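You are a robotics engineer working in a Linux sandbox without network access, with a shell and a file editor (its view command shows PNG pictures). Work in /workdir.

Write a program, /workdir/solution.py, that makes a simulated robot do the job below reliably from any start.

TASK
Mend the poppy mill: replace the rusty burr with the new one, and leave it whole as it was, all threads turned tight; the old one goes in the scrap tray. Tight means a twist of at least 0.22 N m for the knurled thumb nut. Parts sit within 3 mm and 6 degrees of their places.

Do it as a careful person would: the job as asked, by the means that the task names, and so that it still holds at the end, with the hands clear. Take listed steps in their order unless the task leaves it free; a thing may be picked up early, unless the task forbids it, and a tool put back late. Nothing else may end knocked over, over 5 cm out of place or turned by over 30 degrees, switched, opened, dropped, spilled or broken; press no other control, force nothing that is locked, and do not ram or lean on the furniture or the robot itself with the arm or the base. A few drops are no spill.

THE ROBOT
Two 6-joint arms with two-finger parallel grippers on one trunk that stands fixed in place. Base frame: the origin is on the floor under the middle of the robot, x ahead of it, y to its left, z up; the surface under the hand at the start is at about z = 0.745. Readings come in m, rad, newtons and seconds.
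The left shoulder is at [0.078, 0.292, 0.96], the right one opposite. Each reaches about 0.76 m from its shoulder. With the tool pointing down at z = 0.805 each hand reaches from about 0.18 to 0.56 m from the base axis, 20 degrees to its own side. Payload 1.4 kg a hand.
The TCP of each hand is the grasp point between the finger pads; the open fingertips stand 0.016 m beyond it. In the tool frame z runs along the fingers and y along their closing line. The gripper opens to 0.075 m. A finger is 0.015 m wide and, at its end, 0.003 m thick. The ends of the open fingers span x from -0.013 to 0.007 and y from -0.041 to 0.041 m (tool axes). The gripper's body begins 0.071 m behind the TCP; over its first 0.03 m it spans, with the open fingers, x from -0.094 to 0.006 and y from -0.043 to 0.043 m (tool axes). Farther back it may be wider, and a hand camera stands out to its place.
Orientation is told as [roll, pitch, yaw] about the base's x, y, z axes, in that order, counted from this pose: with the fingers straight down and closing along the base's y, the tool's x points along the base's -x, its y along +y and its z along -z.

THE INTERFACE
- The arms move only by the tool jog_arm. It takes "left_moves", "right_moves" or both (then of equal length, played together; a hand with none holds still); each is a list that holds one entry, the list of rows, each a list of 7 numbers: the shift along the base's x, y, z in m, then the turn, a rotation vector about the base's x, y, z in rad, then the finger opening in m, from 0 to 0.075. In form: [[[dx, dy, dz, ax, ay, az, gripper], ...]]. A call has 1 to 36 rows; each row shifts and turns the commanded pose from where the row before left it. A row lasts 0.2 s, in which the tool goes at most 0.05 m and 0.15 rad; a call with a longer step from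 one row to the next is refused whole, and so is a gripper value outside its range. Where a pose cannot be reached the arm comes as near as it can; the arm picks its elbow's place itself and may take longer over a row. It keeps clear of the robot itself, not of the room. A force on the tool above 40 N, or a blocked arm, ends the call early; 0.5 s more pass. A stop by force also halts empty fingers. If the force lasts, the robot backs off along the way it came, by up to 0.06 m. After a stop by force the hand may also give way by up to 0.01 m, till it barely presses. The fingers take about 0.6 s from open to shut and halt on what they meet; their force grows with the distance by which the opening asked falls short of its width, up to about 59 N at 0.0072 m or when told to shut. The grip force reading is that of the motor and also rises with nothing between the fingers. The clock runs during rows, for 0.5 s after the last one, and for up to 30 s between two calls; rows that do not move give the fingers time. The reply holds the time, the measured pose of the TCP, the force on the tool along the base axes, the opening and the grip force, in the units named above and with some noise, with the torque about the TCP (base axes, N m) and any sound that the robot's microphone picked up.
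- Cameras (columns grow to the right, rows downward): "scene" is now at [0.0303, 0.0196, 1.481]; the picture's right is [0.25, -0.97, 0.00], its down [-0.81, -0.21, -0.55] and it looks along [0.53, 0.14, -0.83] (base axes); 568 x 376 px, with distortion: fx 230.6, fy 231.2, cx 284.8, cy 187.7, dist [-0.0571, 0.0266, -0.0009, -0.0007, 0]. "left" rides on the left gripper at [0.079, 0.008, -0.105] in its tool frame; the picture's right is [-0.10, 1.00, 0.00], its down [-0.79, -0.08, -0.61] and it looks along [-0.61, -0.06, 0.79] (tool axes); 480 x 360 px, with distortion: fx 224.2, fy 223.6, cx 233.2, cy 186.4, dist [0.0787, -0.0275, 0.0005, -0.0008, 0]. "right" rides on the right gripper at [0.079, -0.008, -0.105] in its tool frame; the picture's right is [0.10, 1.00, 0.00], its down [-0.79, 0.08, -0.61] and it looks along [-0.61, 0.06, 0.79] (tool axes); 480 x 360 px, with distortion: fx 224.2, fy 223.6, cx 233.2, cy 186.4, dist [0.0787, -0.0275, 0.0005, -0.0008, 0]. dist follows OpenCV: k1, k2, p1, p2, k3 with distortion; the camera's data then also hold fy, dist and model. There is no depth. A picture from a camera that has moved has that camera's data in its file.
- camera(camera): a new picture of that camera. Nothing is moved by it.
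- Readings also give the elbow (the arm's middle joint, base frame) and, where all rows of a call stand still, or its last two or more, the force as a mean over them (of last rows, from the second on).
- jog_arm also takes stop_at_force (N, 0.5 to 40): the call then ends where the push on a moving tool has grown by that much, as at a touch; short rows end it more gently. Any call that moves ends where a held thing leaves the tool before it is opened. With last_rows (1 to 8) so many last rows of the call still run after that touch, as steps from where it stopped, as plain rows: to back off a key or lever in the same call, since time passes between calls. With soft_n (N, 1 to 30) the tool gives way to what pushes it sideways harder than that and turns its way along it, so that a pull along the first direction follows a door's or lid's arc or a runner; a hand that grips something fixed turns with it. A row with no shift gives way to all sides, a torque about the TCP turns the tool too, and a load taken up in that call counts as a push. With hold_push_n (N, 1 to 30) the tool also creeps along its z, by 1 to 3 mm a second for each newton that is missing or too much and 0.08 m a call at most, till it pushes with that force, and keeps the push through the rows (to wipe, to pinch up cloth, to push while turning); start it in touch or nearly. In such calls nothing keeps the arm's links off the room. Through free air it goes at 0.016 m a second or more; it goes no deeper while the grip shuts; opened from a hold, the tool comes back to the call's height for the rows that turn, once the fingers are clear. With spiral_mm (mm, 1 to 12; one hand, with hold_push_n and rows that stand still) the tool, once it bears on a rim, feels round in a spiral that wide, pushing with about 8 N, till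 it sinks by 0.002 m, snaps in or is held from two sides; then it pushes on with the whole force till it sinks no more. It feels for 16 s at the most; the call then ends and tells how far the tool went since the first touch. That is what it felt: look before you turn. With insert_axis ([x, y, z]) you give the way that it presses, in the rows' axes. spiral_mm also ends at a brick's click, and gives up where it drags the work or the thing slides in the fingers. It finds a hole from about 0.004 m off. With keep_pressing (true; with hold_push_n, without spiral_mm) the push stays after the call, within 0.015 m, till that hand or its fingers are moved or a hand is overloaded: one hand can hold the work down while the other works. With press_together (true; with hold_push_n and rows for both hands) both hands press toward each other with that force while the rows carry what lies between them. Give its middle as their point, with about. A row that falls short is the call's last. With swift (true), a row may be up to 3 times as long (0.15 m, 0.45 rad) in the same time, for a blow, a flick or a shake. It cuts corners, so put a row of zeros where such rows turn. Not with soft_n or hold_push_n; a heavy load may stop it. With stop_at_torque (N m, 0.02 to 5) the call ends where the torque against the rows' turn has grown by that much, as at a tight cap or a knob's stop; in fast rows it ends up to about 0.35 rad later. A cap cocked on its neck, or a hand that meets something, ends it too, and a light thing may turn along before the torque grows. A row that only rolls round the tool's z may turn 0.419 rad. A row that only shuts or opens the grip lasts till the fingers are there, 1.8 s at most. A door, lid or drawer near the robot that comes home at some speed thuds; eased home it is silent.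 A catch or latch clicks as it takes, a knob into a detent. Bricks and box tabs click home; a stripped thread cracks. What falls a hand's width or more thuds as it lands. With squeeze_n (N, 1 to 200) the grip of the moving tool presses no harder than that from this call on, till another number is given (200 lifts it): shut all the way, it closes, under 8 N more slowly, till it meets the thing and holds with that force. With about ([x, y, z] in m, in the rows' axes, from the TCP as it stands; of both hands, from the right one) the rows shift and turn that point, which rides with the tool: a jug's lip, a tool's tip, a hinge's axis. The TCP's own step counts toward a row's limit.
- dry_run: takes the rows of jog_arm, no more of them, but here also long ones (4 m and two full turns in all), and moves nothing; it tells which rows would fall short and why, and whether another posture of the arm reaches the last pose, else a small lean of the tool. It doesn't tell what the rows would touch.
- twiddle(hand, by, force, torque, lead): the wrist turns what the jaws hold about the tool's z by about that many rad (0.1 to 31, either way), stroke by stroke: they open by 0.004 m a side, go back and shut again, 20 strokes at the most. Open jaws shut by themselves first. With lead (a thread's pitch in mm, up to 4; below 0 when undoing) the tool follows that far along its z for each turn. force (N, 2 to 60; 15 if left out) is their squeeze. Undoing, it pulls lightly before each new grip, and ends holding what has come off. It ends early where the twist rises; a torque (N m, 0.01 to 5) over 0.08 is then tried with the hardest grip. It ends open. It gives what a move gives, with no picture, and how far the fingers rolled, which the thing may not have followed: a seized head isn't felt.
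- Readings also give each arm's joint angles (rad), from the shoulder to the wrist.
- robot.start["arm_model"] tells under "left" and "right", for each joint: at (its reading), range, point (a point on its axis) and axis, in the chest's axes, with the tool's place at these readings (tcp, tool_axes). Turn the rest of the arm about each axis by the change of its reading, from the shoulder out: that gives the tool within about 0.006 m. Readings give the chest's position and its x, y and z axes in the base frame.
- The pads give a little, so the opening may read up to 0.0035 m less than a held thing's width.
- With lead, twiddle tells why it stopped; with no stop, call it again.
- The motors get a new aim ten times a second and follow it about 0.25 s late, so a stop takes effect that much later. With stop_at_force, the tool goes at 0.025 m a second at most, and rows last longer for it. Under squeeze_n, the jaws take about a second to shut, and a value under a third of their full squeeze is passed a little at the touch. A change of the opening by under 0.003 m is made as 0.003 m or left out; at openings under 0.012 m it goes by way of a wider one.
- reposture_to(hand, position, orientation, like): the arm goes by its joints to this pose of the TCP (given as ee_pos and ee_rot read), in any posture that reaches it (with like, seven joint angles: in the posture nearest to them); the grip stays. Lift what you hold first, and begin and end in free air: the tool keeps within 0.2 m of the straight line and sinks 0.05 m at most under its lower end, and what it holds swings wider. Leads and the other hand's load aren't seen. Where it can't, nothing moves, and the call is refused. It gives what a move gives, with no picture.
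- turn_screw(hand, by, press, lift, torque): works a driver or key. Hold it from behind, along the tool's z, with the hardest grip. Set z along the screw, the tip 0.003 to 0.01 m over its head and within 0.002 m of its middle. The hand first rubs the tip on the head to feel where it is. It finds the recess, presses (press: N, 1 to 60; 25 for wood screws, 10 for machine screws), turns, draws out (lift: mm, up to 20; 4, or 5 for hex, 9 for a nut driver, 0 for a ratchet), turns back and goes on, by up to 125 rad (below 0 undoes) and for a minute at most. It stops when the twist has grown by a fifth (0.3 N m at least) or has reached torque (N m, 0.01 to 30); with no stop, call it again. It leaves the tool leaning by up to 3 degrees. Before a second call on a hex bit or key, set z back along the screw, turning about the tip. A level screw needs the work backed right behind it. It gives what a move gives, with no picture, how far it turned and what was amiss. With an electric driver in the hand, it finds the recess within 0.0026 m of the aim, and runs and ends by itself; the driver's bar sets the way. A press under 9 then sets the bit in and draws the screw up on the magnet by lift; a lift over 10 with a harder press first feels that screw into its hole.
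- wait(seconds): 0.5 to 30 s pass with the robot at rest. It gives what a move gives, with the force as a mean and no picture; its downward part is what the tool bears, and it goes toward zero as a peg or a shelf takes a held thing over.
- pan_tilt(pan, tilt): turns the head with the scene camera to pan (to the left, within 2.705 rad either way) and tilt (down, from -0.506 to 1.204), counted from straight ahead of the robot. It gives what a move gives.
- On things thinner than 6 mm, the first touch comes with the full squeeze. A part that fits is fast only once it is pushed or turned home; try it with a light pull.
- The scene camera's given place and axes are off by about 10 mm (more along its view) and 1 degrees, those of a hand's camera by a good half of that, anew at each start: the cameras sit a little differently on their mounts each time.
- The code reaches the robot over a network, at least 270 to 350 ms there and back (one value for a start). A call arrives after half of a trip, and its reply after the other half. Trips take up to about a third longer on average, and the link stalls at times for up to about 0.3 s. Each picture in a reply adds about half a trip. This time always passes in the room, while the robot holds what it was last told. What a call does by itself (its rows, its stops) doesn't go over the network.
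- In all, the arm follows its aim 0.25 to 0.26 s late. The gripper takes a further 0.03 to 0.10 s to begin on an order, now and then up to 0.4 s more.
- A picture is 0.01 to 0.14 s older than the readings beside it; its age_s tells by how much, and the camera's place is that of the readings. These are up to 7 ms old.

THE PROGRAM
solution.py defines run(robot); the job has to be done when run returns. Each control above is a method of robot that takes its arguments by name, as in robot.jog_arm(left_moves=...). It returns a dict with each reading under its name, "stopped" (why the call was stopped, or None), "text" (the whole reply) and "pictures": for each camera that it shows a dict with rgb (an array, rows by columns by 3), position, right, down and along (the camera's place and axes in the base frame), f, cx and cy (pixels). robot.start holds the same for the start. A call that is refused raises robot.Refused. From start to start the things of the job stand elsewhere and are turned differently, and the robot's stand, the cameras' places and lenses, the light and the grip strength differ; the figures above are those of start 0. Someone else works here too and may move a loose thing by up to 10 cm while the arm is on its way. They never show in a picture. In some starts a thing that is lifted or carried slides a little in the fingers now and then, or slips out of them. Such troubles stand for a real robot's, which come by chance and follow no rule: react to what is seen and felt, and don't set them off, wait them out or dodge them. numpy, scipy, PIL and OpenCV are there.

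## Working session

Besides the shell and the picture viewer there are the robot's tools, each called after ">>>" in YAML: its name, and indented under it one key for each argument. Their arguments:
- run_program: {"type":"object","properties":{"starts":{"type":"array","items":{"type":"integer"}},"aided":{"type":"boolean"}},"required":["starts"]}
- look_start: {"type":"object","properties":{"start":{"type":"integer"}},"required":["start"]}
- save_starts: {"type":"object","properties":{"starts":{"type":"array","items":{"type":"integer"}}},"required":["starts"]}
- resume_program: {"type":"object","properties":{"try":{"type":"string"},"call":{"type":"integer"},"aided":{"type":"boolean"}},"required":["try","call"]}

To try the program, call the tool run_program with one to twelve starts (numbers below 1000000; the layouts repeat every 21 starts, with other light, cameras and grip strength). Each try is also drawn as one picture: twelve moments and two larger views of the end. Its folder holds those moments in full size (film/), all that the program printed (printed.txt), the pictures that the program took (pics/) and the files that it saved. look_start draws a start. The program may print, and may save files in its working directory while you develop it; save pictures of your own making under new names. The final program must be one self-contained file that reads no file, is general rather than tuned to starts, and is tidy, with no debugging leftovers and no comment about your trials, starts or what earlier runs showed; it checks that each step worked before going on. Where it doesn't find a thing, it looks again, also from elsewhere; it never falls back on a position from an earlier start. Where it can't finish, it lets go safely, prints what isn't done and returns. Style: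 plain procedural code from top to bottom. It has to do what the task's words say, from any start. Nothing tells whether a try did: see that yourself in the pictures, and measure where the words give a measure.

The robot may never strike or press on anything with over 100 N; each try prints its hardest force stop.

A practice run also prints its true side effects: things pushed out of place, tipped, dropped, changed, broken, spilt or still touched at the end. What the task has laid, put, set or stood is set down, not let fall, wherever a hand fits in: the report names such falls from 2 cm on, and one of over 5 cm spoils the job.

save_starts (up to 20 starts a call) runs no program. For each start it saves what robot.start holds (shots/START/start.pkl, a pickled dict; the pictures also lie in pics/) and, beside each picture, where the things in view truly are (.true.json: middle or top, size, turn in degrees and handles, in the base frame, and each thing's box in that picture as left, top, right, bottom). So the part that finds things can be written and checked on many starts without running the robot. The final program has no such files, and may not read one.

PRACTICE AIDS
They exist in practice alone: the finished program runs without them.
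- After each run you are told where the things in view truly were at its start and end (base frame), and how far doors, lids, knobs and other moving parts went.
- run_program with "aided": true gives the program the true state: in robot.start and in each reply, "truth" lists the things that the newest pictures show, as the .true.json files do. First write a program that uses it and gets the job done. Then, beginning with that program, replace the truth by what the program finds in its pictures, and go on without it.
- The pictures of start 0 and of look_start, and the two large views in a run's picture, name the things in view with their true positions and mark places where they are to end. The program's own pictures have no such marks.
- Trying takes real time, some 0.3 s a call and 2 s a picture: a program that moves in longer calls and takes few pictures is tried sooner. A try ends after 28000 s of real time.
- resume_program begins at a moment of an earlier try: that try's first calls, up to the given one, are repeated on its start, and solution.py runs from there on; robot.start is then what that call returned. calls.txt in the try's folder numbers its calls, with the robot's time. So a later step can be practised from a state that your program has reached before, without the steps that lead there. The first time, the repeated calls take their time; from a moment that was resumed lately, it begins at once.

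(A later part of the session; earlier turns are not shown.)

>>> resume_program:
  try: "028_start0"
  call: 345
  aided: true

```text
start 0: the program ran to its end; ended at 578 s after 0 calls; force stops 0; side effects: none; picture: runs/030_start0/film.png
truly, at the start (base frame, m): poppy mill foot middle [0.441, 0.165, 0.821], turned -83.0 degrees; new burr middle [0.528, 0.369, 0.757], turned -105.0 degrees; dark runner middle [0.441, 0.165, 0.809], turned -83.0 degrees; brass hopper middle [0.441, 0.165, 0.837], turned -83.0 degrees; mill crank middle [0.445, 0.131, 0.868], turned -83.0 degrees; thrust collar middle [0.441, 0.165, 0.867], turned -83.0 degrees; knurled thumb nut middle [0.441, 0.165, 0.88], turned -83.0 degrees; axle cap middle [0.441, 0.165, 0.896], turned -83.0 degrees; rusty burr middle [0.441, 0.165, 0.793], turned -83.0 degrees; scrap top [0.543, -0.088, 0.749], turned -113.0 degrees; serviette middle [0.544, -0.363, 0.766], its own corners [[0.512, -0.341, 0.746], [0.521, -0.447, 0.746], [0.634, -0.363, 0.757], [0.534, -0.266, 0.746]], 22% lying open; scrap tray middle [0.543, -0.088, 0.756], turned -113.0 degrees; spares board middle [0.528, 0.369, 0.75], turned -105.0 degrees
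truly, at the end (base frame, m): poppy mill foot middle [0.441, 0.165, 0.821], turned -83.0 degrees; new burr middle [0.441, 0.164, 0.793], turned -84.0 degrees; dark runner middle [0.442, 0.164, 0.809], turned -82.0 degrees; brass hopper middle [0.263, 0.307, 0.769], turned 29.0 degrees; mill crank middle [0.293, 0.324, 0.8], turned 29.0 degrees; thrust collar middle [0.263, 0.227, 0.751], turned -84.0 degrees; knurled thumb nut middle [0.34, 0.267, 0.752], turned 79.0 degrees; axle cap middle [0.318, 0.205, 0.753], turned -83.0 degrees; rusty burr middle [0.548, -0.089, 0.755], turned -141.0 degrees; scrap top [0.543, -0.088, 0.749], turned -113.0 degrees; spares board middle [0.528, 0.369, 0.75], turned -105.0 degrees; scrap tray middle [0.543, -0.088, 0.756], turned -113.0 degrees; mill leaflet middle [0.756, 0.094, 0.878], turned -91.0 degrees; serviette middle [0.544, -0.363, 0.766], its own corners [[0.512, -0.341, 0.746], [0.521, -0.447, 0.746], [0.634, -0.363, 0.757], [0.534, -0.266, 0.746]], 22% lying open
EXC Trouble('the hopper is out of reach')
calls 345 t 578.1 real 0
```

```bash
cd /workdir && sed -i 's/^STAND_FRONT = 0.162/STAND_FRONT = 0.156/; s/spare = 0.0 if on_mill or place is part.p else 0.007/spare = 0.0 if on_mill or place is part.p else 0.008/' src/*.py && cat > mock.py <<'E'
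"""kinematic mock: planning over layouts"""
import sys,dev,pickle,numpy as np,time,traceback
from lay import LAY
from types import SimpleNamespace as NS
def layout(k,rng,jitter):
    T=LAY[k]; g=lambda n,d:(np.array(T[n]['centre'][:2]),np.radians(T[n]['yaw'])) if n in T else (np.array(d),0.)
    L=dict(foot=g('poppy mill foot',0),new=g('new burr',[.53,.35]),tray=g('scrap tray',[.57,-.09]))
    return {n:(p+rng.uniform(-jitter,jitter,2),y+rng.uniform(-jitter,jitter)*10) for n,(p,y) in L.items()}
def mock(k,seed,jitter=.01,verbose=False):
    sol=dev.load(); W=sol.world; rng=np.random.default_rng(seed*100+k); L=layout(k,rng,jitter); out=[]; n=[0]; step=['']; UP=sol.UP
    class R: start=pickle.load(open(f'/workdir/shots/{k}/start.pkl','rb')); Refused=dev.Refused
    sol.set_up(R); bias=np.r_[rng.normal(0,.012,2),0]; true={}
    def note(*a):
        s=step[0]+': '+' '.join(map(str,a))
        if not out or out[-1].split('@')[0]!=s.split('@')[0]: out.append(s)
    def check(arm,p,Rr):
        hand=p+np.r_[sol.BODY,sol.both_fingers(sol.subdivide(np.r_[sol.FINGER,sol.FINGER_ROOT],3)[0],arm.width)]@Rr.T
        pts=hand
        if arm.part: pts=np.r_[hand,p+(arm.hold_p+np.concatenate([sol.cone_points(m,b) for m,b in sol.cones(arm.part)])@arm.hold_R.T)@Rr.T]
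        real=hand-bias
        if (real[real[:,2]<.115,0]<.148).any(): note('stand','@',(p*1000).round())
        if hand[:,2].min()<.0005: note('table','@',(hand[:,2].min()*1000).round(1))
        if W.board is None: return
        for t in W.things:
            if t.place!='table' or np.linalg.norm((t.p-p)[:2])<(.02 if t is not W.foot else .008): continue
            s=sol.mill_shape() if t is W.foot else t
            cyl=np.array([[*(s.p+s.R@m)[:2],max(b[0],b[2]),s.p[2]+b[3]] for m,b in sol.cones(s)]); c=sol.clearance(pts,cyl)
            if c<.002: note('hits',t.name,'@',round(c*1000),(p*1000).round())
        if W.crank_yaw is not None and W.hopper.place=='mill':
            s=sol.mill_shape(); m,b=s.extras[-1]; c=sol.clearance(hand,np.array([[*(s.p+m)[:2],b[0],b[3]]]))
            if c<.002: note('hits knob','@',round(c*1000))
        other=W.right if arm is W.left else W.left; d=np.linalg.norm(other.p-p)
        if d<.25: note('near other hand','@',round(d*1000))
    def drive(arm,path,push=0,free=True,**o):
        n[0]+=1+len(path)*.2+.1
        if len(path)>35: note('long',len(path))
        for q in path:
            if (q<arm.low-.0).any() or (q>arm.high+.04*(np.arange(6)==2)).any(): note('range','@',q.round(2).tolist())
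            for s in(.5,1): p,Rr,_=sol.true_pose(arm,arm.q+s*(q-arm.q)); check(arm,p,Rr)
            sol.set_joints(arm,q); arm.width=arm.part.width if arm.part else (arm.opening or arm.width)
        arm.load=arm.part.weight if arm.part and push<=0 else 0; sol.set_joints(arm,arm.q); arm.command=arm.q
    def nudge(arm,p,*a,**k): n[0]+=2.5; sol.set_joints(arm,sol.joints_for(arm,p,arm.R,arm.q)[0])
    def fingers(arm,g):
        n[0]+=1.8; arm.opening=min(g,.075); arm.width=arm.opening
        if not g:
            t=min((t for t in W.things[2:] if t.p is not None),key=lambda t:np.linalg.norm(t.p+t.grip*UP-arm.p)); arm.width=t.width
    def head(things):
        for nme,(p,y) in L.items():
            t=getattr(W,nme); true[t.name]=(np.r_[p,.006*(nme=='new')]+bias,y); t.p=true[t.name][0]+np.r_[rng.normal(0,.006,2),0]*(nme!='foot')
        true['hopper']=(None,L['foot'][1]+rng.uniform(-.05,.05))
        for a in(W.left,W.right): a.errors=a.errors+rng.normal(size=33)*sol.ERROR_SPREAD*.6*(np.arange(33)<18); a.errors[18:21]=bias; a.errors[20]=sol.true_pose(a,a.q)[0][2]*0; sol.set_joints(a,a.q)
    def sight(arm,view,t,reach=0):
        if t is not W.foot: t.p=true[t.name][0]+np.r_[rng.normal(0,.0015,2),0]
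        v=NS(focus=np.array([224,224]),centre=np.array([233,186]),dist=np.zeros(5)); sol.place_view(arm,v); uv=sol.pixels(v,t.p[None]+.01*UP)[0]
        if not(10<uv[0]<470 and 10<uv[1]<350): note('not in view',t.name,'@',uv.round())
        return True
    def yaw(view,t,span):
        if t.name in true and t.place!='hand' and t is not W.foot: t.R=sol.turn((sol.yaw_of(t.R)+sol.wrap(true[t.name][1]+rng.normal(0,.02)-sol.yaw_of(t.R),2*np.pi if t.extras else np.pi))*UP)
        return .5
    release=sol.release
    def rel(arm,place,p):
        t=arm.part; release(arm,place,p); true[t.name]=(p+np.r_[rng.normal(0,.003,2),0],sol.yaw_of(t.R)+rng.normal(0,.02))
        if verbose: print('   ',t.name,place,(p*1000).round(),'yaw',round(np.degrees(sol.yaw_of(arm.R))),'rel',round(np.degrees(sol.wrap(sol.yaw_of(arm.R)-sol.bearing(arm,p)))),'lean',round(np.degrees(np.arcsin(arm.R[:,2]@sol.heading(sol.yaw_of(arm.R))))),np.round(arm.q,2).tolist())
        if place=='table' and step[0].startswith('putting on'): relays.append(t.name[:3])
    def look(arm): n[0]+=.6; return NS()
    relays=[]
    vars(sol).update(drive=drive,nudge=nudge,set_fingers=fingers,press=lambda a,p:None,find_from_head=head,sight=sight,measure_yaw=yaw,look=look,sight_held=lambda a,v:True,calibrate_camera=lambda a:True,release=rel,masked=lambda v,t:v,send=lambda *a,**k:None,
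        twist=lambda a:.5*(W.nut.p[2]<=W.nut.seat+1e-6))
    ok=True; t0=time.time()
    for f,parts,words in sol.plan():
        step[0]=words
        try: f(*parts)
        except sol.Trouble as e: out.append(f'FAIL {words}: {e} '+' < '.join(x.name for x in traceback.extract_tb(e.__traceback__)[:0:-1])); ok=False; break
    return ok,f'{k}/{seed} mill {(L["foot"][0]*1000).round()} {"ok" if ok else "FAILED"} t={n[0]:.0f} cpu={time.time()-t0:.0f} relays={relays}'+''.join('\n      '+s for s in out)
if __name__=='__main__':
    if sys.argv[1]=='v': print(mock(int(sys.argv[2]),int(sys.argv[3]),verbose=True)[1])
    else:
        from multiprocessing import Pool
        with Pool(2) as P:
            res=P.starmap(mock,[(k,s) for s in range(int(sys.argv[1]),int(sys.argv[2])) for k in range(20)])
        for ok,t in res:
            if '\n' in t or len(sys.argv)>3: print(t)
        print(sum(ok for ok,_ in res),'of',len(res))
E
export OMP_NUM_THREADS=1; python mock.py v 0 0 && time python mock.py 0 1 all | cut -c1-200
```

```text
    cap table [320. 200.   0.] yaw 74 rel 95 lean -20 [-0.03, 0.52, 2.19, 0.48, 1.25, 1.25]
    nut table [260. 180.   0.] yaw 69 rel 100 lean -20 [0.06, 0.4, 2.42, 0.36, 1.25, 1.25]
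    collar table [320. 260.   0.] yaw 86 rel 95 lean -20 [-0.25, 0.49, 2.25, 0.45, 1.25, 1.24]
    hopper table [261. 320.   0.] yaw 6 rel 0 lean 0 [-0.13, 0.24, 2.37, 0.46, 1.58, -0.03]
    runner table [261.  39.   0.] yaw 43 rel 95 lean -20 [0.56, 0.61, 1.99, 0.56, 1.24, 1.28]
    rusty burr table [301. -81.   0.] yaw 37 rel 95 lean -20 [0.74, 0.94, 1.32, 0.86, 1.24, 1.38]
    rusty burr table [532. -91.   4.] yaw 24 rel 0 lean 24 [0.44, 0.95, 1.24, 0.52, 1.56, -0.01]
    new burr table [301. 441.   0.] yaw 43 rel 12 lean 26 [-0.5, 0.23, 2.55, -0.15, 1.69, 0.22]
0/0 mill [444. 160.] FAILED t=459 cpu=8 relays=['new']
      FAIL putting on the new burr: the new burr does not drop onto its pins slide_home < put_on
0/0 mill [444. 160.] FAILED t=459 cpu=8 relays=['new']
      FAIL putting on the new burr: the new burr does not drop onto its pins slide_home < put_on
1/0 mill [456. 180.] FAILED t=461 cpu=8 relays=['new']
      FAIL putting on the new burr: the new burr does not drop onto its pins slide_home < put_on
2/0 mill [304. 129.] FAILED t=460 cpu=8 relays=['new']
      FAIL putting on the new burr: the new burr does not drop onto its pins slide_home < put_on
3/0 mill [478. 225.] FAILED t=462 cpu=9 relays=['new']
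      FAIL putting on the new burr: the new burr does not drop onto its pins slide_home < put_on
4/0 mill [465.  70.] FAILED t=459 cpu=9 relays=['new']
      FAIL putting on the new burr: the new burr does not drop onto its pins slide_home < put_on
5/0 mill [510. 140.] FAILED t=459 cpu=8 relays=['new']
      FAIL putting on the new burr: the new burr does not drop onto its pins slide_home < put_on
6/0 mill [474. 159.] FAILED t=462 cpu=7 relays=['new']
      FAIL putting on the new burr: the new burr does not drop onto its pins slide_home < put_on
7/0 mill [383.  69.] FAILED t=465 cpu=7 relays=['new']
      FAIL putting on the new burr: the new burr does not drop onto its pins slide_home < put_on
8/0 mill [447.  31.] FAILED t=458 cpu=9 relays=['new']
      FAIL putting on the new burr: the new burr does not drop onto its pins slide_home < put_on
9/0 mill [476.  44.] FAILED t=43 cpu=1 relays=[]
      FAIL taking off the nut: the left hand cannot reach travel < reach_nut < unscrew < take_off
10/0 mill [488. 122.] FAILED t=456 cpu=8 relays=['new']
      FAIL putting on the new burr: the new burr does not drop onto its pins slide_home < put_on
11/0 mill [446. 112.] FAILED t=459 cpu=11 relays=['new']
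      FAIL putting on the new burr: the new burr does not drop onto its pins slide_home < put_on
12/0 mill [435. -25.] FAILED t=491 cpu=11 relays=['new']
      FAIL putting on the new burr: the new burr does not drop onto its pins slide_home < put_on
13/0 mill [446. 191.] FAILED t=462 cpu=9 relays=['new']
      FAIL putting on the new burr: the new burr does not drop onto its pins slide_home < put_on
14/0 mill [497. 181.] FAILED t=459 cpu=7 relays=['new']
      FAIL putting on the new burr: the new burr does not drop onto its pins slide_home < put_on
15/0 mill [474.  71.] FAILED t=461 cpu=10 relays=['new']
      FAIL putting on the new burr: the new burr does not drop onto its pins slide_home < put_on
16/0 mill [454. 111.] FAILED t=454 cpu=8 relays=['new']
      FAIL putting on the new burr: the new burr does not drop onto its pins slide_home < put_on
17/0 mill [529. 166.] FAILED t=405 cpu=10 relays=['new']
      FAIL putting on the new burr: the left hand cannot reach line < go < lower < slide_home < put_on
18/0 mill [440. 159.] FAILED t=461 cpu=6 relays=['new']
      FAIL putting on the new burr: the new burr does not drop onto its pins slide_home < put_on
19/0 mill [464. 159.] FAILED t=457 cpu=8 relays=['new']
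      FAIL putting on the new burr: the new burr does not drop onto its pins slide_home < put_on
0 of 20
real	1m29.577s
user	2m11.234s
sys	0m0.289s
```

```bash
cd /workdir && sed -i 's/^    relays=\[\]/    relays=[]; sol.LOAD_SAG=sol.LOAD_SAG*0/' mock.py && export OMP_NUM_THREADS=1; time python mock.py 0 2 all | cut -c1-200
```

```text
0/0 mill [444. 160.] ok t=716 cpu=18 relays=['new']
1/0 mill [456. 180.] ok t=722 cpu=11 relays=['new']
2/0 mill [304. 129.] ok t=717 cpu=14 relays=['new']
3/0 mill [478. 225.] ok t=721 cpu=13 relays=['new']
4/0 mill [465.  70.] ok t=719 cpu=14 relays=['new']
5/0 mill [510. 140.] ok t=717 cpu=21 relays=['new']
6/0 mill [474. 159.] ok t=721 cpu=14 relays=['new']
7/0 mill [383.  69.] ok t=722 cpu=13 relays=['new']
8/0 mill [447.  31.] ok t=714 cpu=12 relays=['new']
9/0 mill [476.  44.] FAILED t=43 cpu=1 relays=[]
      FAIL taking off the nut: the left hand cannot reach travel < reach_nut < unscrew < take_off
10/0 mill [488. 122.] ok t=712 cpu=11 relays=['new']
11/0 mill [446. 112.] ok t=715 cpu=11 relays=['new']
12/0 mill [435. -25.] FAILED t=585 cpu=11 relays=['new']
      FAIL turning the nut tight: the left hand cannot reach travel < reach_nut < screw_down
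13/0 mill [446. 191.] ok t=722 cpu=14 relays=['new']
14/0 mill [497. 181.] ok t=716 cpu=14 relays=['new']
15/0 mill [474.  71.] ok t=720 cpu=15 relays=['new']
16/0 mill [454. 111.] ok t=711 cpu=12 relays=['new']
17/0 mill [529. 166.] FAILED t=405 cpu=9 relays=['new']
      FAIL putting on the new burr: the left hand cannot reach line < go < lower < slide_home < put_on
18/0 mill [440. 159.] ok t=719 cpu=17 relays=['new']
19/0 mill [464. 159.] ok t=716 cpu=14 relays=['new']
0/1 mill [448. 167.] ok t=724 cpu=13 relays=['new']
1/1 mill [465. 168.] ok t=721 cpu=12 relays=['new']
2/1 mill [302. 135.] ok t=720 cpu=13 relays=['new']
3/1 mill [482. 224.] ok t=720 cpu=19 relays=['new']
4/1 mill [463.  74.] ok t=717 cpu=12 relays=['new']
5/1 mill [507. 144.] ok t=718 cpu=14 relays=['new']
6/1 mill [483. 153.] ok t=722 cpu=13 relays=['new']
7/1 mill [383.  61.] ok t=728 cpu=12 relays=['new']
8/1 mill [457.  24.] FAILED t=406 cpu=8 relays=['new']
      FAIL putting on the new burr: the left hand cannot reach line < go < lower < slide_home < put_on
9/1 mill [470.  55.] ok t=747 cpu=13 relays=['new', 'hop']
10/1 mill [488. 128.] ok t=712 cpu=14 relays=['new']
11/1 mill [446. 105.] ok t=716 cpu=11 relays=['new']
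12/1 mill [432. -27.] FAILED t=584 cpu=14 relays=['new']
      FAIL turning the nut tight: the left hand cannot reach travel < reach_nut < screw_down
13/1 mill [430. 177.] ok t=719 cpu=15 relays=['new']
14/1 mill [495. 177.] ok t=723 cpu=15 relays=['new']
15/1 mill [474.  67.] ok t=717 cpu=11 relays=['new']
16/1 mill [446. 120.] ok t=737 cpu=12 relays=['new', 'hop']
17/1 mill [530. 166.] FAILED t=43 cpu=1 relays=[]
      FAIL taking off the nut: the left hand cannot reach travel < reach_nut < unscrew < take_off
18/1 mill [451. 164.] ok t=716 cpu=13 relays=['new']
19/1 mill [475. 155.] ok t=720 cpu=14 relays=['new']
34 of 40
real	4m24.741s
user	6m41.195s
sys	0m0.594s
```

>>> resume_program:
  try: "028_start0"
  call: 345
  aided: true

```text
start 0: the program ran to its end; ended at 753 s after 136 calls; force stops 0; side effects: pm hopper is still touched; picture: runs/031_start0/film.png
truly, at the start (base frame, m): poppy mill foot middle [0.441, 0.165, 0.821], turned -83.0 degrees; new burr middle [0.528, 0.369, 0.757], turned -105.0 degrees; dark runner middle [0.441, 0.165, 0.809], turned -83.0 degrees; brass hopper middle [0.441, 0.165, 0.837], turned -83.0 degrees; mill crank middle [0.445, 0.131, 0.868], turned -83.0 degrees; thrust collar middle [0.441, 0.165, 0.867], turned -83.0 degrees; knurled thumb nut middle [0.441, 0.165, 0.88], turned -83.0 degrees; axle cap middle [0.441, 0.165, 0.896], turned -83.0 degrees; rusty burr middle [0.441, 0.165, 0.793], turned -83.0 degrees; scrap top [0.543, -0.088, 0.749], turned -113.0 degrees; serviette middle [0.544, -0.363, 0.766], its own corners [[0.512, -0.341, 0.746], [0.521, -0.447, 0.746], [0.634, -0.363, 0.757], [0.534, -0.266, 0.746]], 22% lying open; scrap tray middle [0.543, -0.088, 0.756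], turned -113.0 degrees; spares board middle [0.528, 0.369, 0.75], turned -105.0 degrees
truly, at the end (base frame, m): poppy mill foot middle [0.441, 0.165, 0.821], turned -83.0 degrees; new burr middle [0.441, 0.164, 0.793], turned -84.0 degrees; dark runner middle [0.442, 0.164, 0.809], turned -82.0 degrees; brass hopper middle [0.445, 0.162, 0.924], turned -82.0 degrees; mill crank middle [0.45, 0.13, 0.956], turned -82.0 degrees; thrust collar middle [0.263, 0.227, 0.751], turned -84.0 degrees; knurled thumb nut middle [0.34, 0.267, 0.752], turned 79.0 degrees; axle cap middle [0.318, 0.205, 0.753], turned -83.0 degrees; rusty burr middle [0.548, -0.089, 0.755], turned -141.0 degrees; scrap top [0.543, -0.088, 0.749], turned -113.0 degrees; spares board middle [0.528, 0.369, 0.75], turned -105.0 degrees; scrap tray middle [0.543, -0.088, 0.756], turned -113.0 degrees; mill leaflet middle [0.756, 0.094, 0.878], turned -91.0 degrees; serviette middle [0.544, -0.363, 0.766], its own corners [[0.512, -0.341, 0.746], [0.521, -0.447, 0.746], [0.634, -0.363, 0.757], [0.534, -0.266, 0.746]], 22% lying open
EXC Trouble('the hopper does not go onto the axle')
calls 481 t 752.8 real 405
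```

```bash
cd /workdir && cut -c1-180 runs/031_start0/log.txt | head -90; python replay.py 031_start0 >/dev/null; ls d | head -30
```

```text
345 578 === step 10
345 578 > put_on hopper
345 578 > fetch hopper -1.422 0.000
345 578 > pick_up left hopper 
346 582 drive p=[-179.4 142.5 76.8] yaw=29 w=75.0 miss [-2.1 0.3 -1.2] 
346 582 > find_on_table left hopper
347 582 table True share=0.79 n=72 d=[-0.7 3.4 -1.][0. -0. -0.1] sweep=0.72 | hopper [-178.2 145.2 23.5] yaw=28.9 ERR=[-0.2 3.2 -0.5] true 29,0
347 582 yaw 0.46949279940489563 hopper [-178.2 145.2 23.5] yaw=30.0 ERR=[-0.2 3.2 -0.5] true 29,0
348 585 drive p=[-180.6 144.1 30.3] yaw=29 w=75.0 miss [-2.4 -1.1 -0.7] 
349 586 nudge miss [-0.2 -1. -0.4]
350 587 fingers 0.0 p=[-178.3 144. 30.6] yaw=29 w=54.5
351 589 drive p=[-178.9 143.6 47.] yaw=29 w=54.5 miss [0.4 -0.4 2.2] z=16.4 
351 589 > thread_on hopper -1.422
352 594 drive p=[6.6 -42. 195.1] yaw=-82 w=54.5 miss [0.3 -0.1 3.5] z=164.5 
353 594 held True share=0.59 n=59 d=[-0.4 1.8 -1.2][3.2 0.5 0.1] hold [1.3 -0.1 31.8] lean 3.4
353 594 mill True share=0.95 n=171 d=[-2.5 0.4 -2.6][-0.4 0.3 0.1] sweep=0.97 | hopper [8.1 -43.1 188.7] yaw=-82.0 tilt=[-0.7 -4.] ERR=[0.1 0.9 1.7] true -81,3
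354 596 drive p=[2.3 0.3 192.7] yaw=-82 w=54.5 miss [2.3 -0.4 0.8] z=160.8 
355 596 held True share=0.64 n=56 d=[-0.4 -0.1 -0.8][1.1 0.2 0.] hold [1. -0.4 32.3] lean 3.4
355 596 mill True share=1.00 n=136 d=[-0.4 2. -0.8][0.4 0.1 -0.2] sweep=0.96 | hopper [1.4 -0.2 183.7] yaw=-81.5 tilt=[-0.5 0.] ERR=[0.4 1.8 0.7] true -82,3
361 603 nudge miss [-0. -0.1 2.1]
362 606 drive push 2.5 p=[1.8 0.3 182.5] yaw=-82 w=54.5 miss [1.7 -0.8 3.2] z=150.2 F=-1.3
363 607 drive push -1 p=[2.2 0.6 191.5] yaw=-82 w=54.5 miss [1. 0.3 4.2] z=159.1 F=-3.9
364 607 held True share=0.61 n=58 d=[-0.1 0.1 -0.3][0.6 0.1 0.] hold [1. -0.4 32.2] lean 3.4
364 607 mill True share=0.99 n=132 d=[-0. -0.3 0.1][-0. -0.1 -0.] sweep=0.97 | hopper [2.5 0.5 182.7] yaw=-81.6 tilt=[-0.6 -0.5] ERR=[0.5 1.5 0.7] true -82,2
368 612 nudge miss [0. 0.2 0.8]
369 614 drive push 2.5 p=[2.1 1.4 181.4] yaw=-81 w=54.5 miss [2. 0.4 2.2] z=149.2 F=-2.7
370 616 drive push -1 p=[3. 1.6 188.8] yaw=-81 w=54.5 miss [1.4 0.3 1.6] z=156.6 F=-3.0
371 616 held True share=0.56 n=58 d=[-0.3 0.1 -0.5][0.9 0.2 0.] hold [1.2 -0.6 32.7] lean 4.3
371 616 mill True share=1.00 n=131 d=[0. 1. -0.][0.2 -0. 0.1] sweep=0.97 | hopper [2.7 0.5 179.7] yaw=-81.6 tilt=[-0. -1.4] ERR=[0.7 1.5 0.7] true -82,3
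374 620 nudge miss [0.1 0.4 -2.1]
375 622 drive push 2.5 p=[2.8 1. 181.8] yaw=-81 w=54.5 miss [0.3 -0. 2.1] z=149.2 F=-2.9
376 624 drive push -1 p=[3.1 1.1 191.8] yaw=-81 w=54.5 miss [0.9 0.1 4.2] z=159.1 F=-4.0
377 624 held True share=0.64 n=58 d=[-0. -0.1 -0.][-0.3 0. -0.] hold [1.1 -0.7 32.9] lean 4.3
377 624 mill True share=1.00 n=132 d=[0.2 -0.3 -0.][-0. 0.1 -0.] sweep=0.97 | hopper [2.6 0.8 182.5] yaw=-81.6 tilt=[-0.5 -1.4] ERR=[-0.4 0.8 0.5] true -82,2
379 627 nudge miss [0.2 0.5 0.9]
380 629 drive push 2.5 p=[2.1 2. 185.1] yaw=-81 w=54.5 miss [0.8 -0.8 5.2] z=152.2 F=-0.8
381 630 drive push -1 p=[2. 2.2 190.7] yaw=-81 w=54.5 miss [0.6 0.1 2.9] z=157.8 F=-4.2
382 630 held True share=0.64 n=55 d=[-0.2 0.4 -0.1][0.8 0.2 0.] hold [1.5 -0.8 33.] lean 5.2
382 630 mill True share=0.98 n=125 d=[-0.4 -0. 0.][0. 0.1 0.] sweep=0.97 | hopper [1.7 1.5 181.3] yaw=-81.6 tilt=[-0.1 -2.4] ERR=[-0.3 1.5 0.3] true -82,2
383 632 drive p=[0.2 4.5 192.8] yaw=-81 w=54.5 miss [0.6 1.5 1.9] z=159.9 
385 634 nudge miss [0.4 -0.1 1.2]
386 637 drive push 2.5 p=[0.2 3.3 186.5] yaw=-81 w=54.5 miss [0.2 0.3 6.5] z=153.5 F=-0.2
387 638 drive push -1 p=[0. 4. 190.3] yaw=-81 w=54.5 miss [0.7 0.5 2.4] z=157.3 F=-4.0
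388 638 held True share=0.64 n=56 d=[-0.2 -0. 0.1][0.1 0.1 0.] hold [1.4 -1.1 32.9] lean 5.2
388 638 mill True share=0.99 n=136 d=[0.1 0.7 -0.6][0.2 0. -0.1] sweep=0.97 | hopper [-0.9 2.8 181.2] yaw=-81.5 tilt=[-0.3 -0.1] ERR=[-0.9 1.8 0.2] true -82,3
390 641 nudge miss [0.1 0.4 -0.9]
391 643 drive push 2.5 p=[-0.5 2.1 186.9] yaw=-81 w=54.5 miss [0.2 -0. 7.] z=154.0 F=0.2
392 645 drive push -1 p=[-1.1 2.7 190.7] yaw=-81 w=54.5 miss [0.3 0.5 2.8] z=157.7 F=-4.8
393 645 held True share=0.59 n=56 d=[0.2 0.2 0.2][-0.1 0.1 0.] hold [1.5 -1. 32.9] lean 5.2
393 645 mill True share=0.98 n=140 d=[-0.1 -0. 0.1][-0. 0. -0.] sweep=0.97 | hopper [-1.5 1.5 181.2] yaw=-81.4 tilt=[-0.1 0.3] ERR=[-0.5 1.5 0.2] true -82,4
396 648 nudge miss [-0. -0.2 -1.2]
397 650 drive push 2.5 p=[-0.1 -0.5 186.7] yaw=-81 w=54.5 miss [-0.1 -0.6 6.8] z=153.8 F=-0.2
398 652 drive push -1 p=[-0.5 0.1 191.4] yaw=-81 w=54.5 miss [0.5 0.4 3.7] z=158.6 F=-2.5
399 652 held True share=0.59 n=58 d=[-0.2 -0.6 -0.7][-0.4 -0. -0.] hold [1.3 -1.3 33.5] lean 5.1
399 652 mill True share=1.00 n=140 d=[-0.2 -0.2 -0.][0.1 0.1 -0.1] sweep=0.97 | hopper [-1.1 -1. 181.6] yaw=-81.4 tilt=[-0.2 1.3] ERR=[-1.1 1. -0.4] true -82,4
403 657 nudge miss [0.2 0.4 -0.]
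404 659 drive push 2.5 p=[2.1 2.4 182.1] yaw=-81 w=54.5 miss [0. 0.8 1.6] z=148.7 F=-2.6
405 661 drive push -1 p=[2.2 2.5 192.] yaw=-81 w=54.5 miss [0.8 0.1 3.6] z=158.5 F=-3.3
406 661 held True share=0.66 n=57 d=[-0.2 0.1 0.2][0.6 0.1 0.] hold [1.2 -1.3 33.4] lean 5.1
406 661 mill True share=0.99 n=140 d=[0. -0.1 -0.4][0. -0. -0.1] sweep=0.97 | hopper [1.8 1.1 182.4] yaw=-81.2 tilt=[-0.9 0.6] ERR=[-0.2 1.1 -0.6] true -82,4
412 668 nudge miss [0.9 0.1 1.]
413 670 drive push 2.5 p=[4.9 2.2 186.8] yaw=-81 w=54.5 miss [0.2 -0.3 6.3] z=153.4 F=-0.6
414 672 drive push -1 p=[4.3 2.5 190.6] yaw=-81 w=54.5 miss [0.3 0.1 2.3] z=157.2 F=-3.4
415 672 held True share=0.68 n=55 d=[-0.2 0.4 0.3][1.4 0.3 0.] hold [1.3 -1.3 33.2] lean 5.2
415 672 mill True share=1.00 n=139 d=[0.4 0.1 -0.4][0. 0.1 0.1] sweep=0.97 | hopper [3.9 0.6 181.4] yaw=-81.3 tilt=[-1.2 0.8] ERR=[-1.1 1.6 -0.6] true -82,4
421 678 nudge miss [-0.6 0.5 0.6]
422 681 drive push 2.5 p=[2.3 4.2 185.1] yaw=-81 w=54.5 miss [-0. -0.5 4.9] z=151.9 F=-3.1
423 682 drive push -1 p=[2.2 4.1 190.8] yaw=-81 w=54.5 miss [0.7 -0.2 2.8] z=157.7 F=-4.0
424 682 held True share=0.66 n=55 d=[-0.2 0.5 0.2][1.8 0.3 0.] hold [1.4 -1.3 33.] lean 5.2
424 682 mill True share=0.99 n=140 d=[-0.5 0.3 0.6][0. -0. -0.1] sweep=0.96 | hopper [2.1 2.6 180.7] yaw=-81.1 tilt=[-0.6 0.4] ERR=[-0.9 1.6 0.7] true -82,3
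430 689 nudge miss [0. -0.5 -1.3]
431 691 drive push 2.5 p=[2.3 3.8 184.5] yaw=-81 w=54.5 miss [0.5 -0.6 4.5] z=151.5 F=-1.4
432 693 drive push -1 p=[2. 4.4 188.4] yaw=-81 w=54.5 miss [0.5 0.4 0.5] z=155.4 F=-4.1
433 693 held True share=0.65 n=53 d=[-0.2 0.2 0.2][0.7 0.2 0.] hold [1.5 -1.3 32.8] lean 5.2
433 693 mill True share=0.97 n=137 d=[0.2 0.1 0.1][-0. -0. -0.1] sweep=0.97 | hopper [1.3 3. 179.] yaw=-81.0 tilt=[-0.1 0.3] ERR=[-0.7 2. 0.] true -82,4
437 698 nudge miss [0. 0. -1.]
438 700 drive push 2.5 p=[0.3 4.6 186.1] yaw=-81 w=54.5 miss [0.3 -0.3 6.3] z=153.3 F=-1.4
439 702 drive push -1 p=[0.3 5.3 190.] yaw=-81 w=54.5 miss [0.8 0.5 2.2] z=157.2 F=-2.7
440 702 held True share=0.60 n=55 d=[-0.3 0.2 -0.1][1.5 0.3 0.] hold [1.4 -1.4 33.] lean 5.2
440 702 mill True share=0.98 n=136 d=[0.3 -0.2 -0.2][-0. -0. -0.1] sweep=0.97 | hopper [-0.5 3.9 180.7] yaw=-80.9 tilt=[0.2 0.2] ERR=[-0.5 1.9 -0.3] true -81,4
444 706 nudge miss [-0.4 0.2 -0.8]
445 708 drive push 2.5 p=[-1.6 3.5 186.6] yaw=-81 w=54.5 miss [0.3 -0.4 6.7] z=153.7 F=-0.2
446 710 drive push -1 p=[-1.7 4.3 190.9] yaw=-81 w=54.5 miss [0.7 0.6 3.] z=157.9 F=-2.9
447 710 held True share=0.70 n=55 d=[0. 0.2 0.2][0. 0.1 -0.] hold [1.5 -1.3 32.7] lean 5.2
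447 710 mill True share=0.99 n=142 d=[0. -0.1 -0.3][0. 0.1 -0.1] sweep=0.97 | hopper [-2.3 3.1 182.] yaw=-80.8 tilt=[0.4 0.7] ERR=[-0.3 2.1 -0.] true -81,4
453 717 nudge miss [0.2 0.5 0.6]
454 719 drive push 2.5 p=[-1.4 2.4 187.1] yaw=-81 w=54.5 miss [0.4 -0.2 7.4] z=154.4 F=0.7
455 721 drive push -1 p=[-1.8 3.2 190.5] yaw=-81 w=54.5 miss [0.5 0.7 2.9] z=157.8 F=-3.1
456 721 held True share=0.69 n=55 d=[-0. -0.1 -0.3][-0.1 0. -0.] hold [1.5 -1.4 33.] lean 5.2
456 721 mill True share=1.00 n=136 d=[-0.3 0.3 0.][0.1 -0. -0.] sweep=0.96 | hopper [-2. 1.7 181.] yaw=-80.8 tilt=[0.7 1.3] ERR=[-1. 1.7 -0.] true -81,5
347_table.png
347_yaw_hop.png
353_held.png
353_mill.png
355_held.png
355_mill.png
364_held.png
364_mill.png
371_held.png
371_mill.png
377_held.png
377_mill.png
382_held.png
382_mill.png
388_held.png
388_mill.png
393_held.png
393_mill.png
399_held.png
399_mill.png
406_held.png
406_mill.png
415_held.png
415_mill.png
424_held.png
424_mill.png
433_held.png
433_mill.png
440_held.png
440_mill.png
```

```bash
cd /workdir && python mont.py v/a.png 3 1 d/347_table.png d/353_held.png d/353_mill.png d/355_held.png d/355_mill.png d/447_held.png
```

```text
(no output)
```

View /workdir/v/a.png

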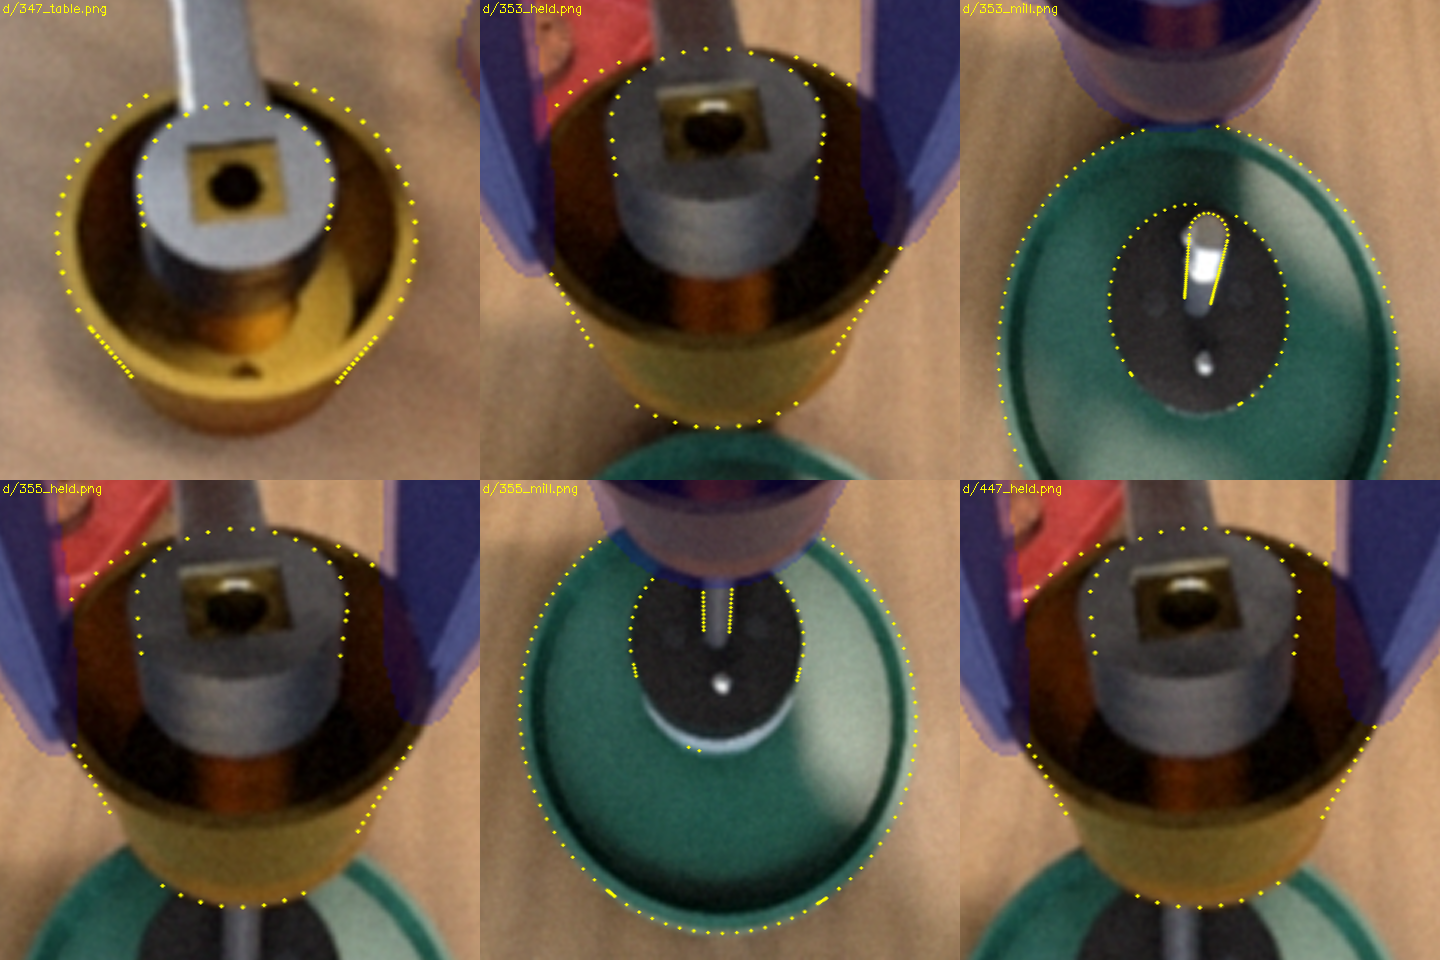

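```bash
cd /workdir && cat > /tmp/e.py <<'E'
import sys; sys.path.insert(0,'/workdir')
from ed import *
rep('''        pieces += [(*subdivide(np.array([low[i], high[i]]), int((z1 - z0) / (3 * MM))), level, False) for i in walls]
''','''        pieces += [(*subdivide(np.array([low[i], high[i]]), int((z1 - z0) / (3 * MM))), level, False) for i in walls]
        if thing.bore is not None and not (thing.bands[level + 1:, 0] > r1 - MM).any():
            pieces.append((high[near], tangent[near], level, True))
''')
rep('''    if thing.bore:
        pieces.append((high[near], tangent[near], level, True))
        pieces.append((circle(12) * thing.bore + z1 * UP, np.cross(UP, circle(12)), level, True))
''','''    if thing.bore is not None:
        pieces.append((circle(12) * thing.bore[0] + thing.bore[1] * UP, np.cross(UP, circle(12)), level, True))
''')
rep('width=0, bore=0,','width=0, bore=None,')
rep('bore=bore * MM, marks=marks, power=power, weight=weight,','bore=bore and np.array(bore) * MM, marks=marks, power=power,')
rep('''extras],
                           p=None,''','''extras],
                           weight=weight, p=None,''')
rep('''    that stands out along the thing's x. The hue weighs log colours to tell the table from it."""''','''    that stands out along the thing's x. The bore is a radius and the z of its mouth. The hue weighs log
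    colours to tell the table from the thing."""''')
rep('width=54, bore=4.5, marks','width=54, bore=(4.5, 12), marks')
rep('54, 12.5, 54, 4.5, rings','54, 12.5, 54, (4.5, 14), rings')
rep('68, 31, 57, marks=crank_marks()','68, 31, 57, (4.5, 46), crank_marks()')
rep('116, 12, 24, 5, weight','116, 12, 24, (5, 12), weight')
rep('128, 12, 35, 4, weight','128, 12, 35, (4, 14), weight')
rep('R=np.eye(3), bore=0, power=2)','R=np.eye(3), bore=None, power=2)')
E
python collect.py 031_start0; python /tmp/e.py; cat > /tmp/b.py <<'E'
import sys; sys.path.insert(0,'/workdir')
from shapeba import *
ds=[d for d in collect.fits() if getattr(d['thing'],'name','')=='hopper']
print([(d['run'],d['n'],d['kind']) for d in ds])
ds=[d for d in ds if not(d['run'].startswith('031') and d['n']>380)]
def make(t,x):
    t.bands=np.array([(x[0],0,x[0],x[1]),(x[0],x[1],x[2],x[3]),(x[4],x[3],x[4],x[5])])/1000; t.bore=np.array([x[6],x[7]])/1000; return t
prior=lambda d:np.diag(np.square([.003,.003,.003,.03,.03,.001] if d['kind']=='held' else [.004,.004,.004,.006,.006,.001]))
x,ch=ba(ds,make,[24,6,29.1,36.7,16,48,4.5,46],[1,3,1,2,1,.3,.5,2],prior,rounds=6)
print(np.c_[ch[:,:3]*1000,np.degrees(ch[:,3:])])
import cv2,mont; ims=[]
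for d,c in zip(ds,ch):
    e=sol.outline(d['view'],make(copy.copy(d['thing']),x),c); e=sol.select(e,e.shown); im=cv2.resize(d['view'].rgb[:,:,::-1].astype(np.uint8),None,fx=3,fy=3,interpolation=cv2.INTER_CUBIC)
    for u,w in e.uv: cv2.circle(im,(int((u+.5)*24-4),int((w+.5)*24-4)),8,(0,255,255),-1,cv2.LINE_AA,3)
    m=(e.uv.mean(0)*3).astype(int); m=np.clip(m,240,[1200,840]); ims.append(cv2.rotate(im[m[1]-240:m[1]+240,m[0]-240:m[0]+240],cv2.ROTATE_180))
mont.mont(ims[-12::2],'/workdir/v/a.png',3)
E
python /tmp/b.py
```

```text
031_start0 Trouble('the hopper does not go onto the axle')
031_start0 39
[('025_start0', 171, 'held'), ('025_start0', 176, 'table'), ('031_start0', 347, 'table'), ('031_start0', 353, 'held'), ('031_start0', 355, 'held'), ('031_start0', 364, 'held'), ('031_start0', 371, 'held'), ('031_start0', 377, 'held'), ('031_start0', 382, 'held'), ('031_start0', 388, 'held'), ('031_start0', 393, 'held'), ('031_start0', 399, 'held'), ('031_start0', 406, 'held'), ('031_start0', 415, 'held'), ('031_start0', 424, 'held'), ('031_start0', 433, 'held'), ('031_start0', 440, 'held'), ('031_start0', 447, 'held'), ('031_start0', 456, 'held'), ('031_start0', 463, 'held'), ('031_start0', 470, 'held'), ('031_start0', 475, 'held')]
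[24.25, 7.23, 29.09, 36.64, 15.83, 48.02, 4.46, 46.26] sd [0.2, 0.74, 0.04, 0.29, 0.04, 0.27, 0.06, 0.3] share 0.66
[24.26, 8.03, 29.01, 36.5, 15.65, 48.0, 4.43, 46.39] sd [0.04, 0.56, 0.12, 0.24, 0.07, 0.26, 0.06, 0.28] share 0.71
[23.98, 8.05, 28.9, 36.59, 15.49, 48.14, 4.36, 46.67] sd [0.28, 0.72, 0.2, 0.28, 0.11, 0.26, 0.06, 0.28] share 0.74
[24.1, 8.71, 29.04, 36.38, 15.48, 48.07, 4.32, 46.61] sd [0.24, 0.63, 0.18, 0.26, 0.1, 0.26, 0.05, 0.28] share 0.75
[24.08, 9.24, 29.13, 36.14, 15.39, 48.15, 4.29, 46.49] sd [0.22, 0.57, 0.15, 0.26, 0.08, 0.26, 0.05, 0.27] share 0.77
[24.09, 9.54, 29.14, 36.16, 15.39, 48.33, 4.27, 46.63] sd [0.12, 0.52, 0.03, 0.13, 0.02, 0.15, 0.04, 0.16] share 0.82
[[ 2.8 -0.9  0.9 -1.7 -0.7 -0. ]
 [-0.2 -0.   0.7 -0.2 -0.1  0. ]
 [ 0.1  0.  -0.2  0.  -0.   0. ]
 [-0.4 -2.2  1.1 -1.   2.6  0. ]
 [-2.1 -0.5 -0.3 -2.   2.5  0. ]
 [-1.5 -0.1 -0.3 -1.2  2.7  0. ]
 [-1.5 -1.   0.3 -2.3  2.7  0. ]
 [-1.7  0.   0.5 -2.1  2.5  0. ]]
```

View /workdir/v/a.png

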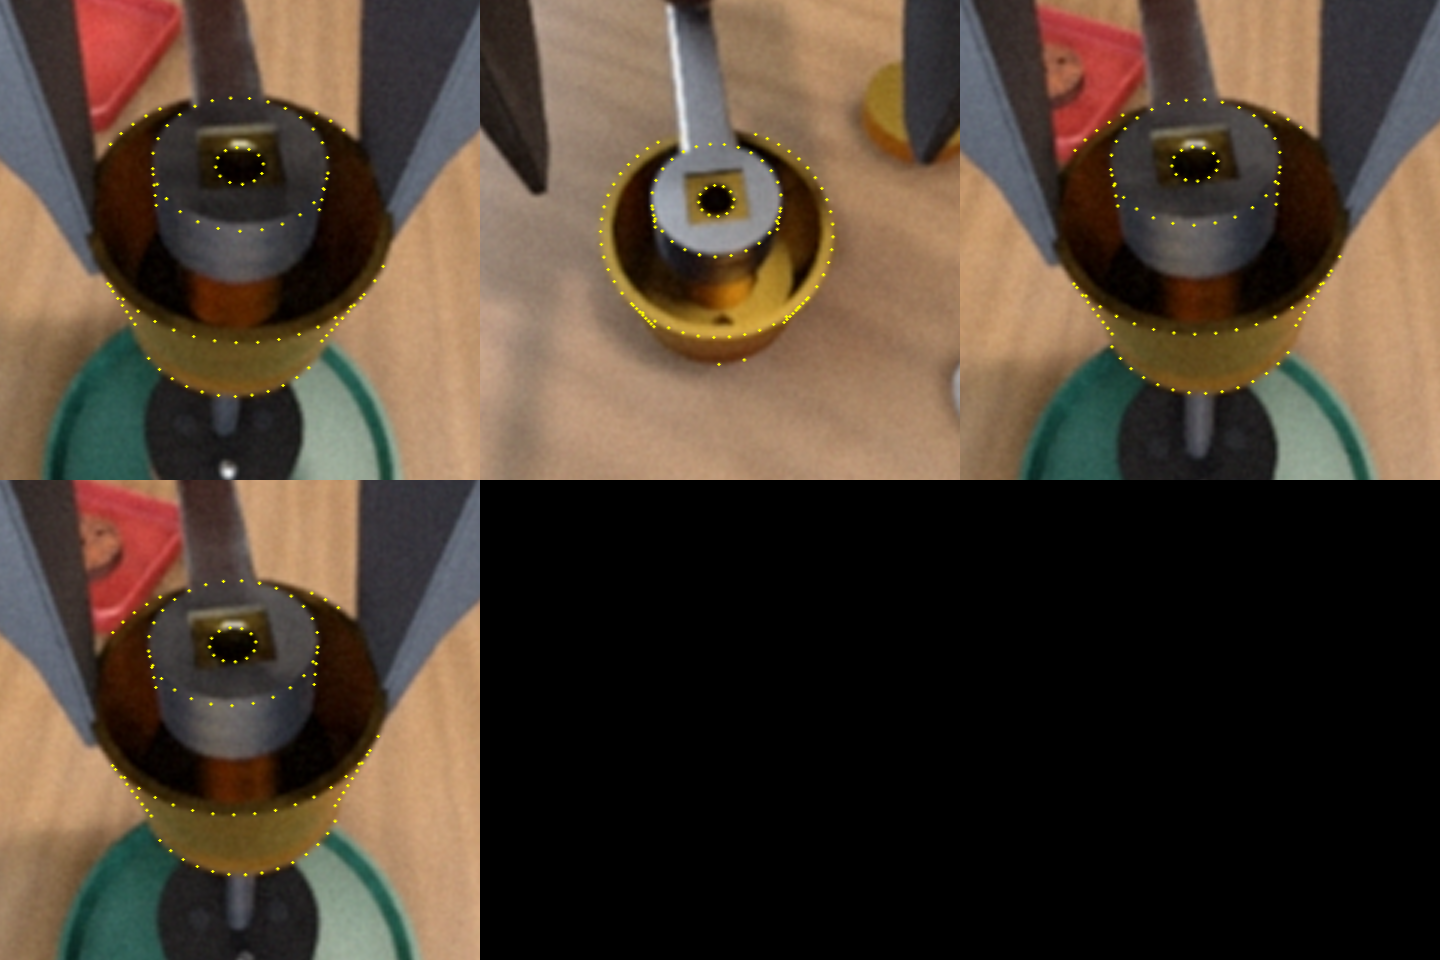

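```bash
cd /workdir && cat > /tmp/e.py <<'E'
import sys; sys.path.insert(0,'/workdir')
from ed import *
rep('''[(24, 0, 24, 6), (24, 6, 29.1, 36.7), (15, 36.7, 15, 48)], (0, 0, 2.5),
                              68, 31, 57, (4.5, 46),''','''[(24, 0, 24, 8), (24, 8, 29.1, 36.3), (15.5, 36.3, 15.5, 48)], (0, 0, 2.5),
                              68, 31, 57, (4.4, 46.4),''')
rep('''    """Measure how the held part sits between the fingers. Its tilt shows poorly, so that is changed
    only where nothing else explains the picture. Tells whether the part was seen."""''','''    """Measure how the held part sits between the fingers. The tilt of a flat part shows poorly, so
    that is changed only where nothing else explains the picture. Tells whether the part was seen."""''')
rep('''    for shift, tilt in ((2.5, 0.1), (7.0, 6.0)):
        spread = np.array([shift * MM, 0.6 * MM, shift * MM / 2, 0.1 * DEG, tilt * DEG, 0.1 * DEG])
''','''    roll = 1.5 if part is world.hopper else 0.1
    for shift, tilt in ((2.5, roll), (7.0, 6.0)):
        spread = np.array([shift * MM, (0.6 + roll / 2) * MM, shift * MM / 2, roll * DEG, tilt * DEG, 0.1 * DEG])
''')
rep('''        dip(arm, part.p[2] - AXLE_TOP + 0.008, push=2.5)
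        if part is world.cap:
            press(arm, 16)
            drive(arm, [arm.q], push=0.5)
        if part.p[2] < AXLE_TOP - 0.004:
            return
''','''        for _ in range(4):
            height = part.p[2]
            dip(arm, max(height - AXLE_TOP, 0) + 0.007, push=2.5)
            if part.p[2] > height - MM or part.p[2] < AXLE_TOP - 0.005:
                break
        if part is world.cap:
            press(arm, 16)
            drive(arm, [arm.q], push=0.5)
        if part.p[2] < AXLE_TOP - 0.005:
            return
''')
rep('''    travel(arm, world.nut.p + 0.03 * UP, attitude(yaw, lean))
    check_mill(arm)
    go(arm, world.nut.p + NUT_GRIP * UP, attitude(yaw, lean), step=0.015)
''','''    R = attitude(bearing(arm, world.nut.p), lean)
    travel(arm, world.foot.p + 0.165 * UP, R)
    check_mill(arm)
    go(arm, world.nut.p + NUT_GRIP * UP, R, step=0.015)
''')
rep('def reach_nut(yaw, lean):','def reach_nut(lean):')
rep('reach_nut(low, lean)','reach_nut(lean)'); rep('reach_nut(high, lean)','reach_nut(lean)')
rep('''               if all(joints_for(arm, p, attitude(out + share * span * DEG, lean * DEG))[1] > 0.04 for share in (0, 1, -1, 0.5, -0.5)))
''','''               if all(joints_for(arm, p + rise * UP, attitude(out + share * span * DEG, lean * DEG))[1] > 0.04
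                      for share, rise in ((0, 0.025), (1, 0), (-1, 0), (0.5, 0), (-0.5, 0))))
''')
rep('''    on_pins = lower(seat + PIN, yaw - 22 * DEG * np.sign(wrap(yaw - bearing(arm, arm.p))))
    for extra in np.array([0, 2.5, -2.5, 5, -5, 7.5, -7.5, 10, -10]) * DEG:
        go(arm, *held_pose(arm, world.foot.p + (on_pins + 0.005) * UP, yaw_of(arm.R)), step=0.005, push=-2)
        go(arm, *held_pose(arm, world.foot.p + (on_pins + 0.005) * UP, yaw + extra), free=False)
        if lower(on_pins - 0.004, yaw + extra) < on_pins - 0.6 * PIN:
            return
''','''    above = world.foot.p + (seat + PIN + 0.008) * UP
    rooms = {extra: joints_for(arm, *held_pose(arm, above, yaw + extra * DEG))[1] for extra in (0, 3, -3, 6, -6, 9, -9, 14, -14)}
    on_pins = lower(seat + PIN, yaw + max((14, -14), key=rooms.get) * DEG)
    for extra in (extra * DEG for extra, room in rooms.items() if room > -0.03):
        go(arm, *held_pose(arm, above, yaw_of(arm.R)), step=0.005, push=-2)
        go(arm, *held_pose(arm, above, yaw + extra), free=False)
        height = lower(seat + 0.002, yaw + extra)
        if height < on_pins - 0.6 * PIN:
            return
        on_pins = max(on_pins, height)
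''')
E
python /tmp/e.py; ./go.sh "resume=('028_start0',345),spy=True"
```

```text
(no output)
```

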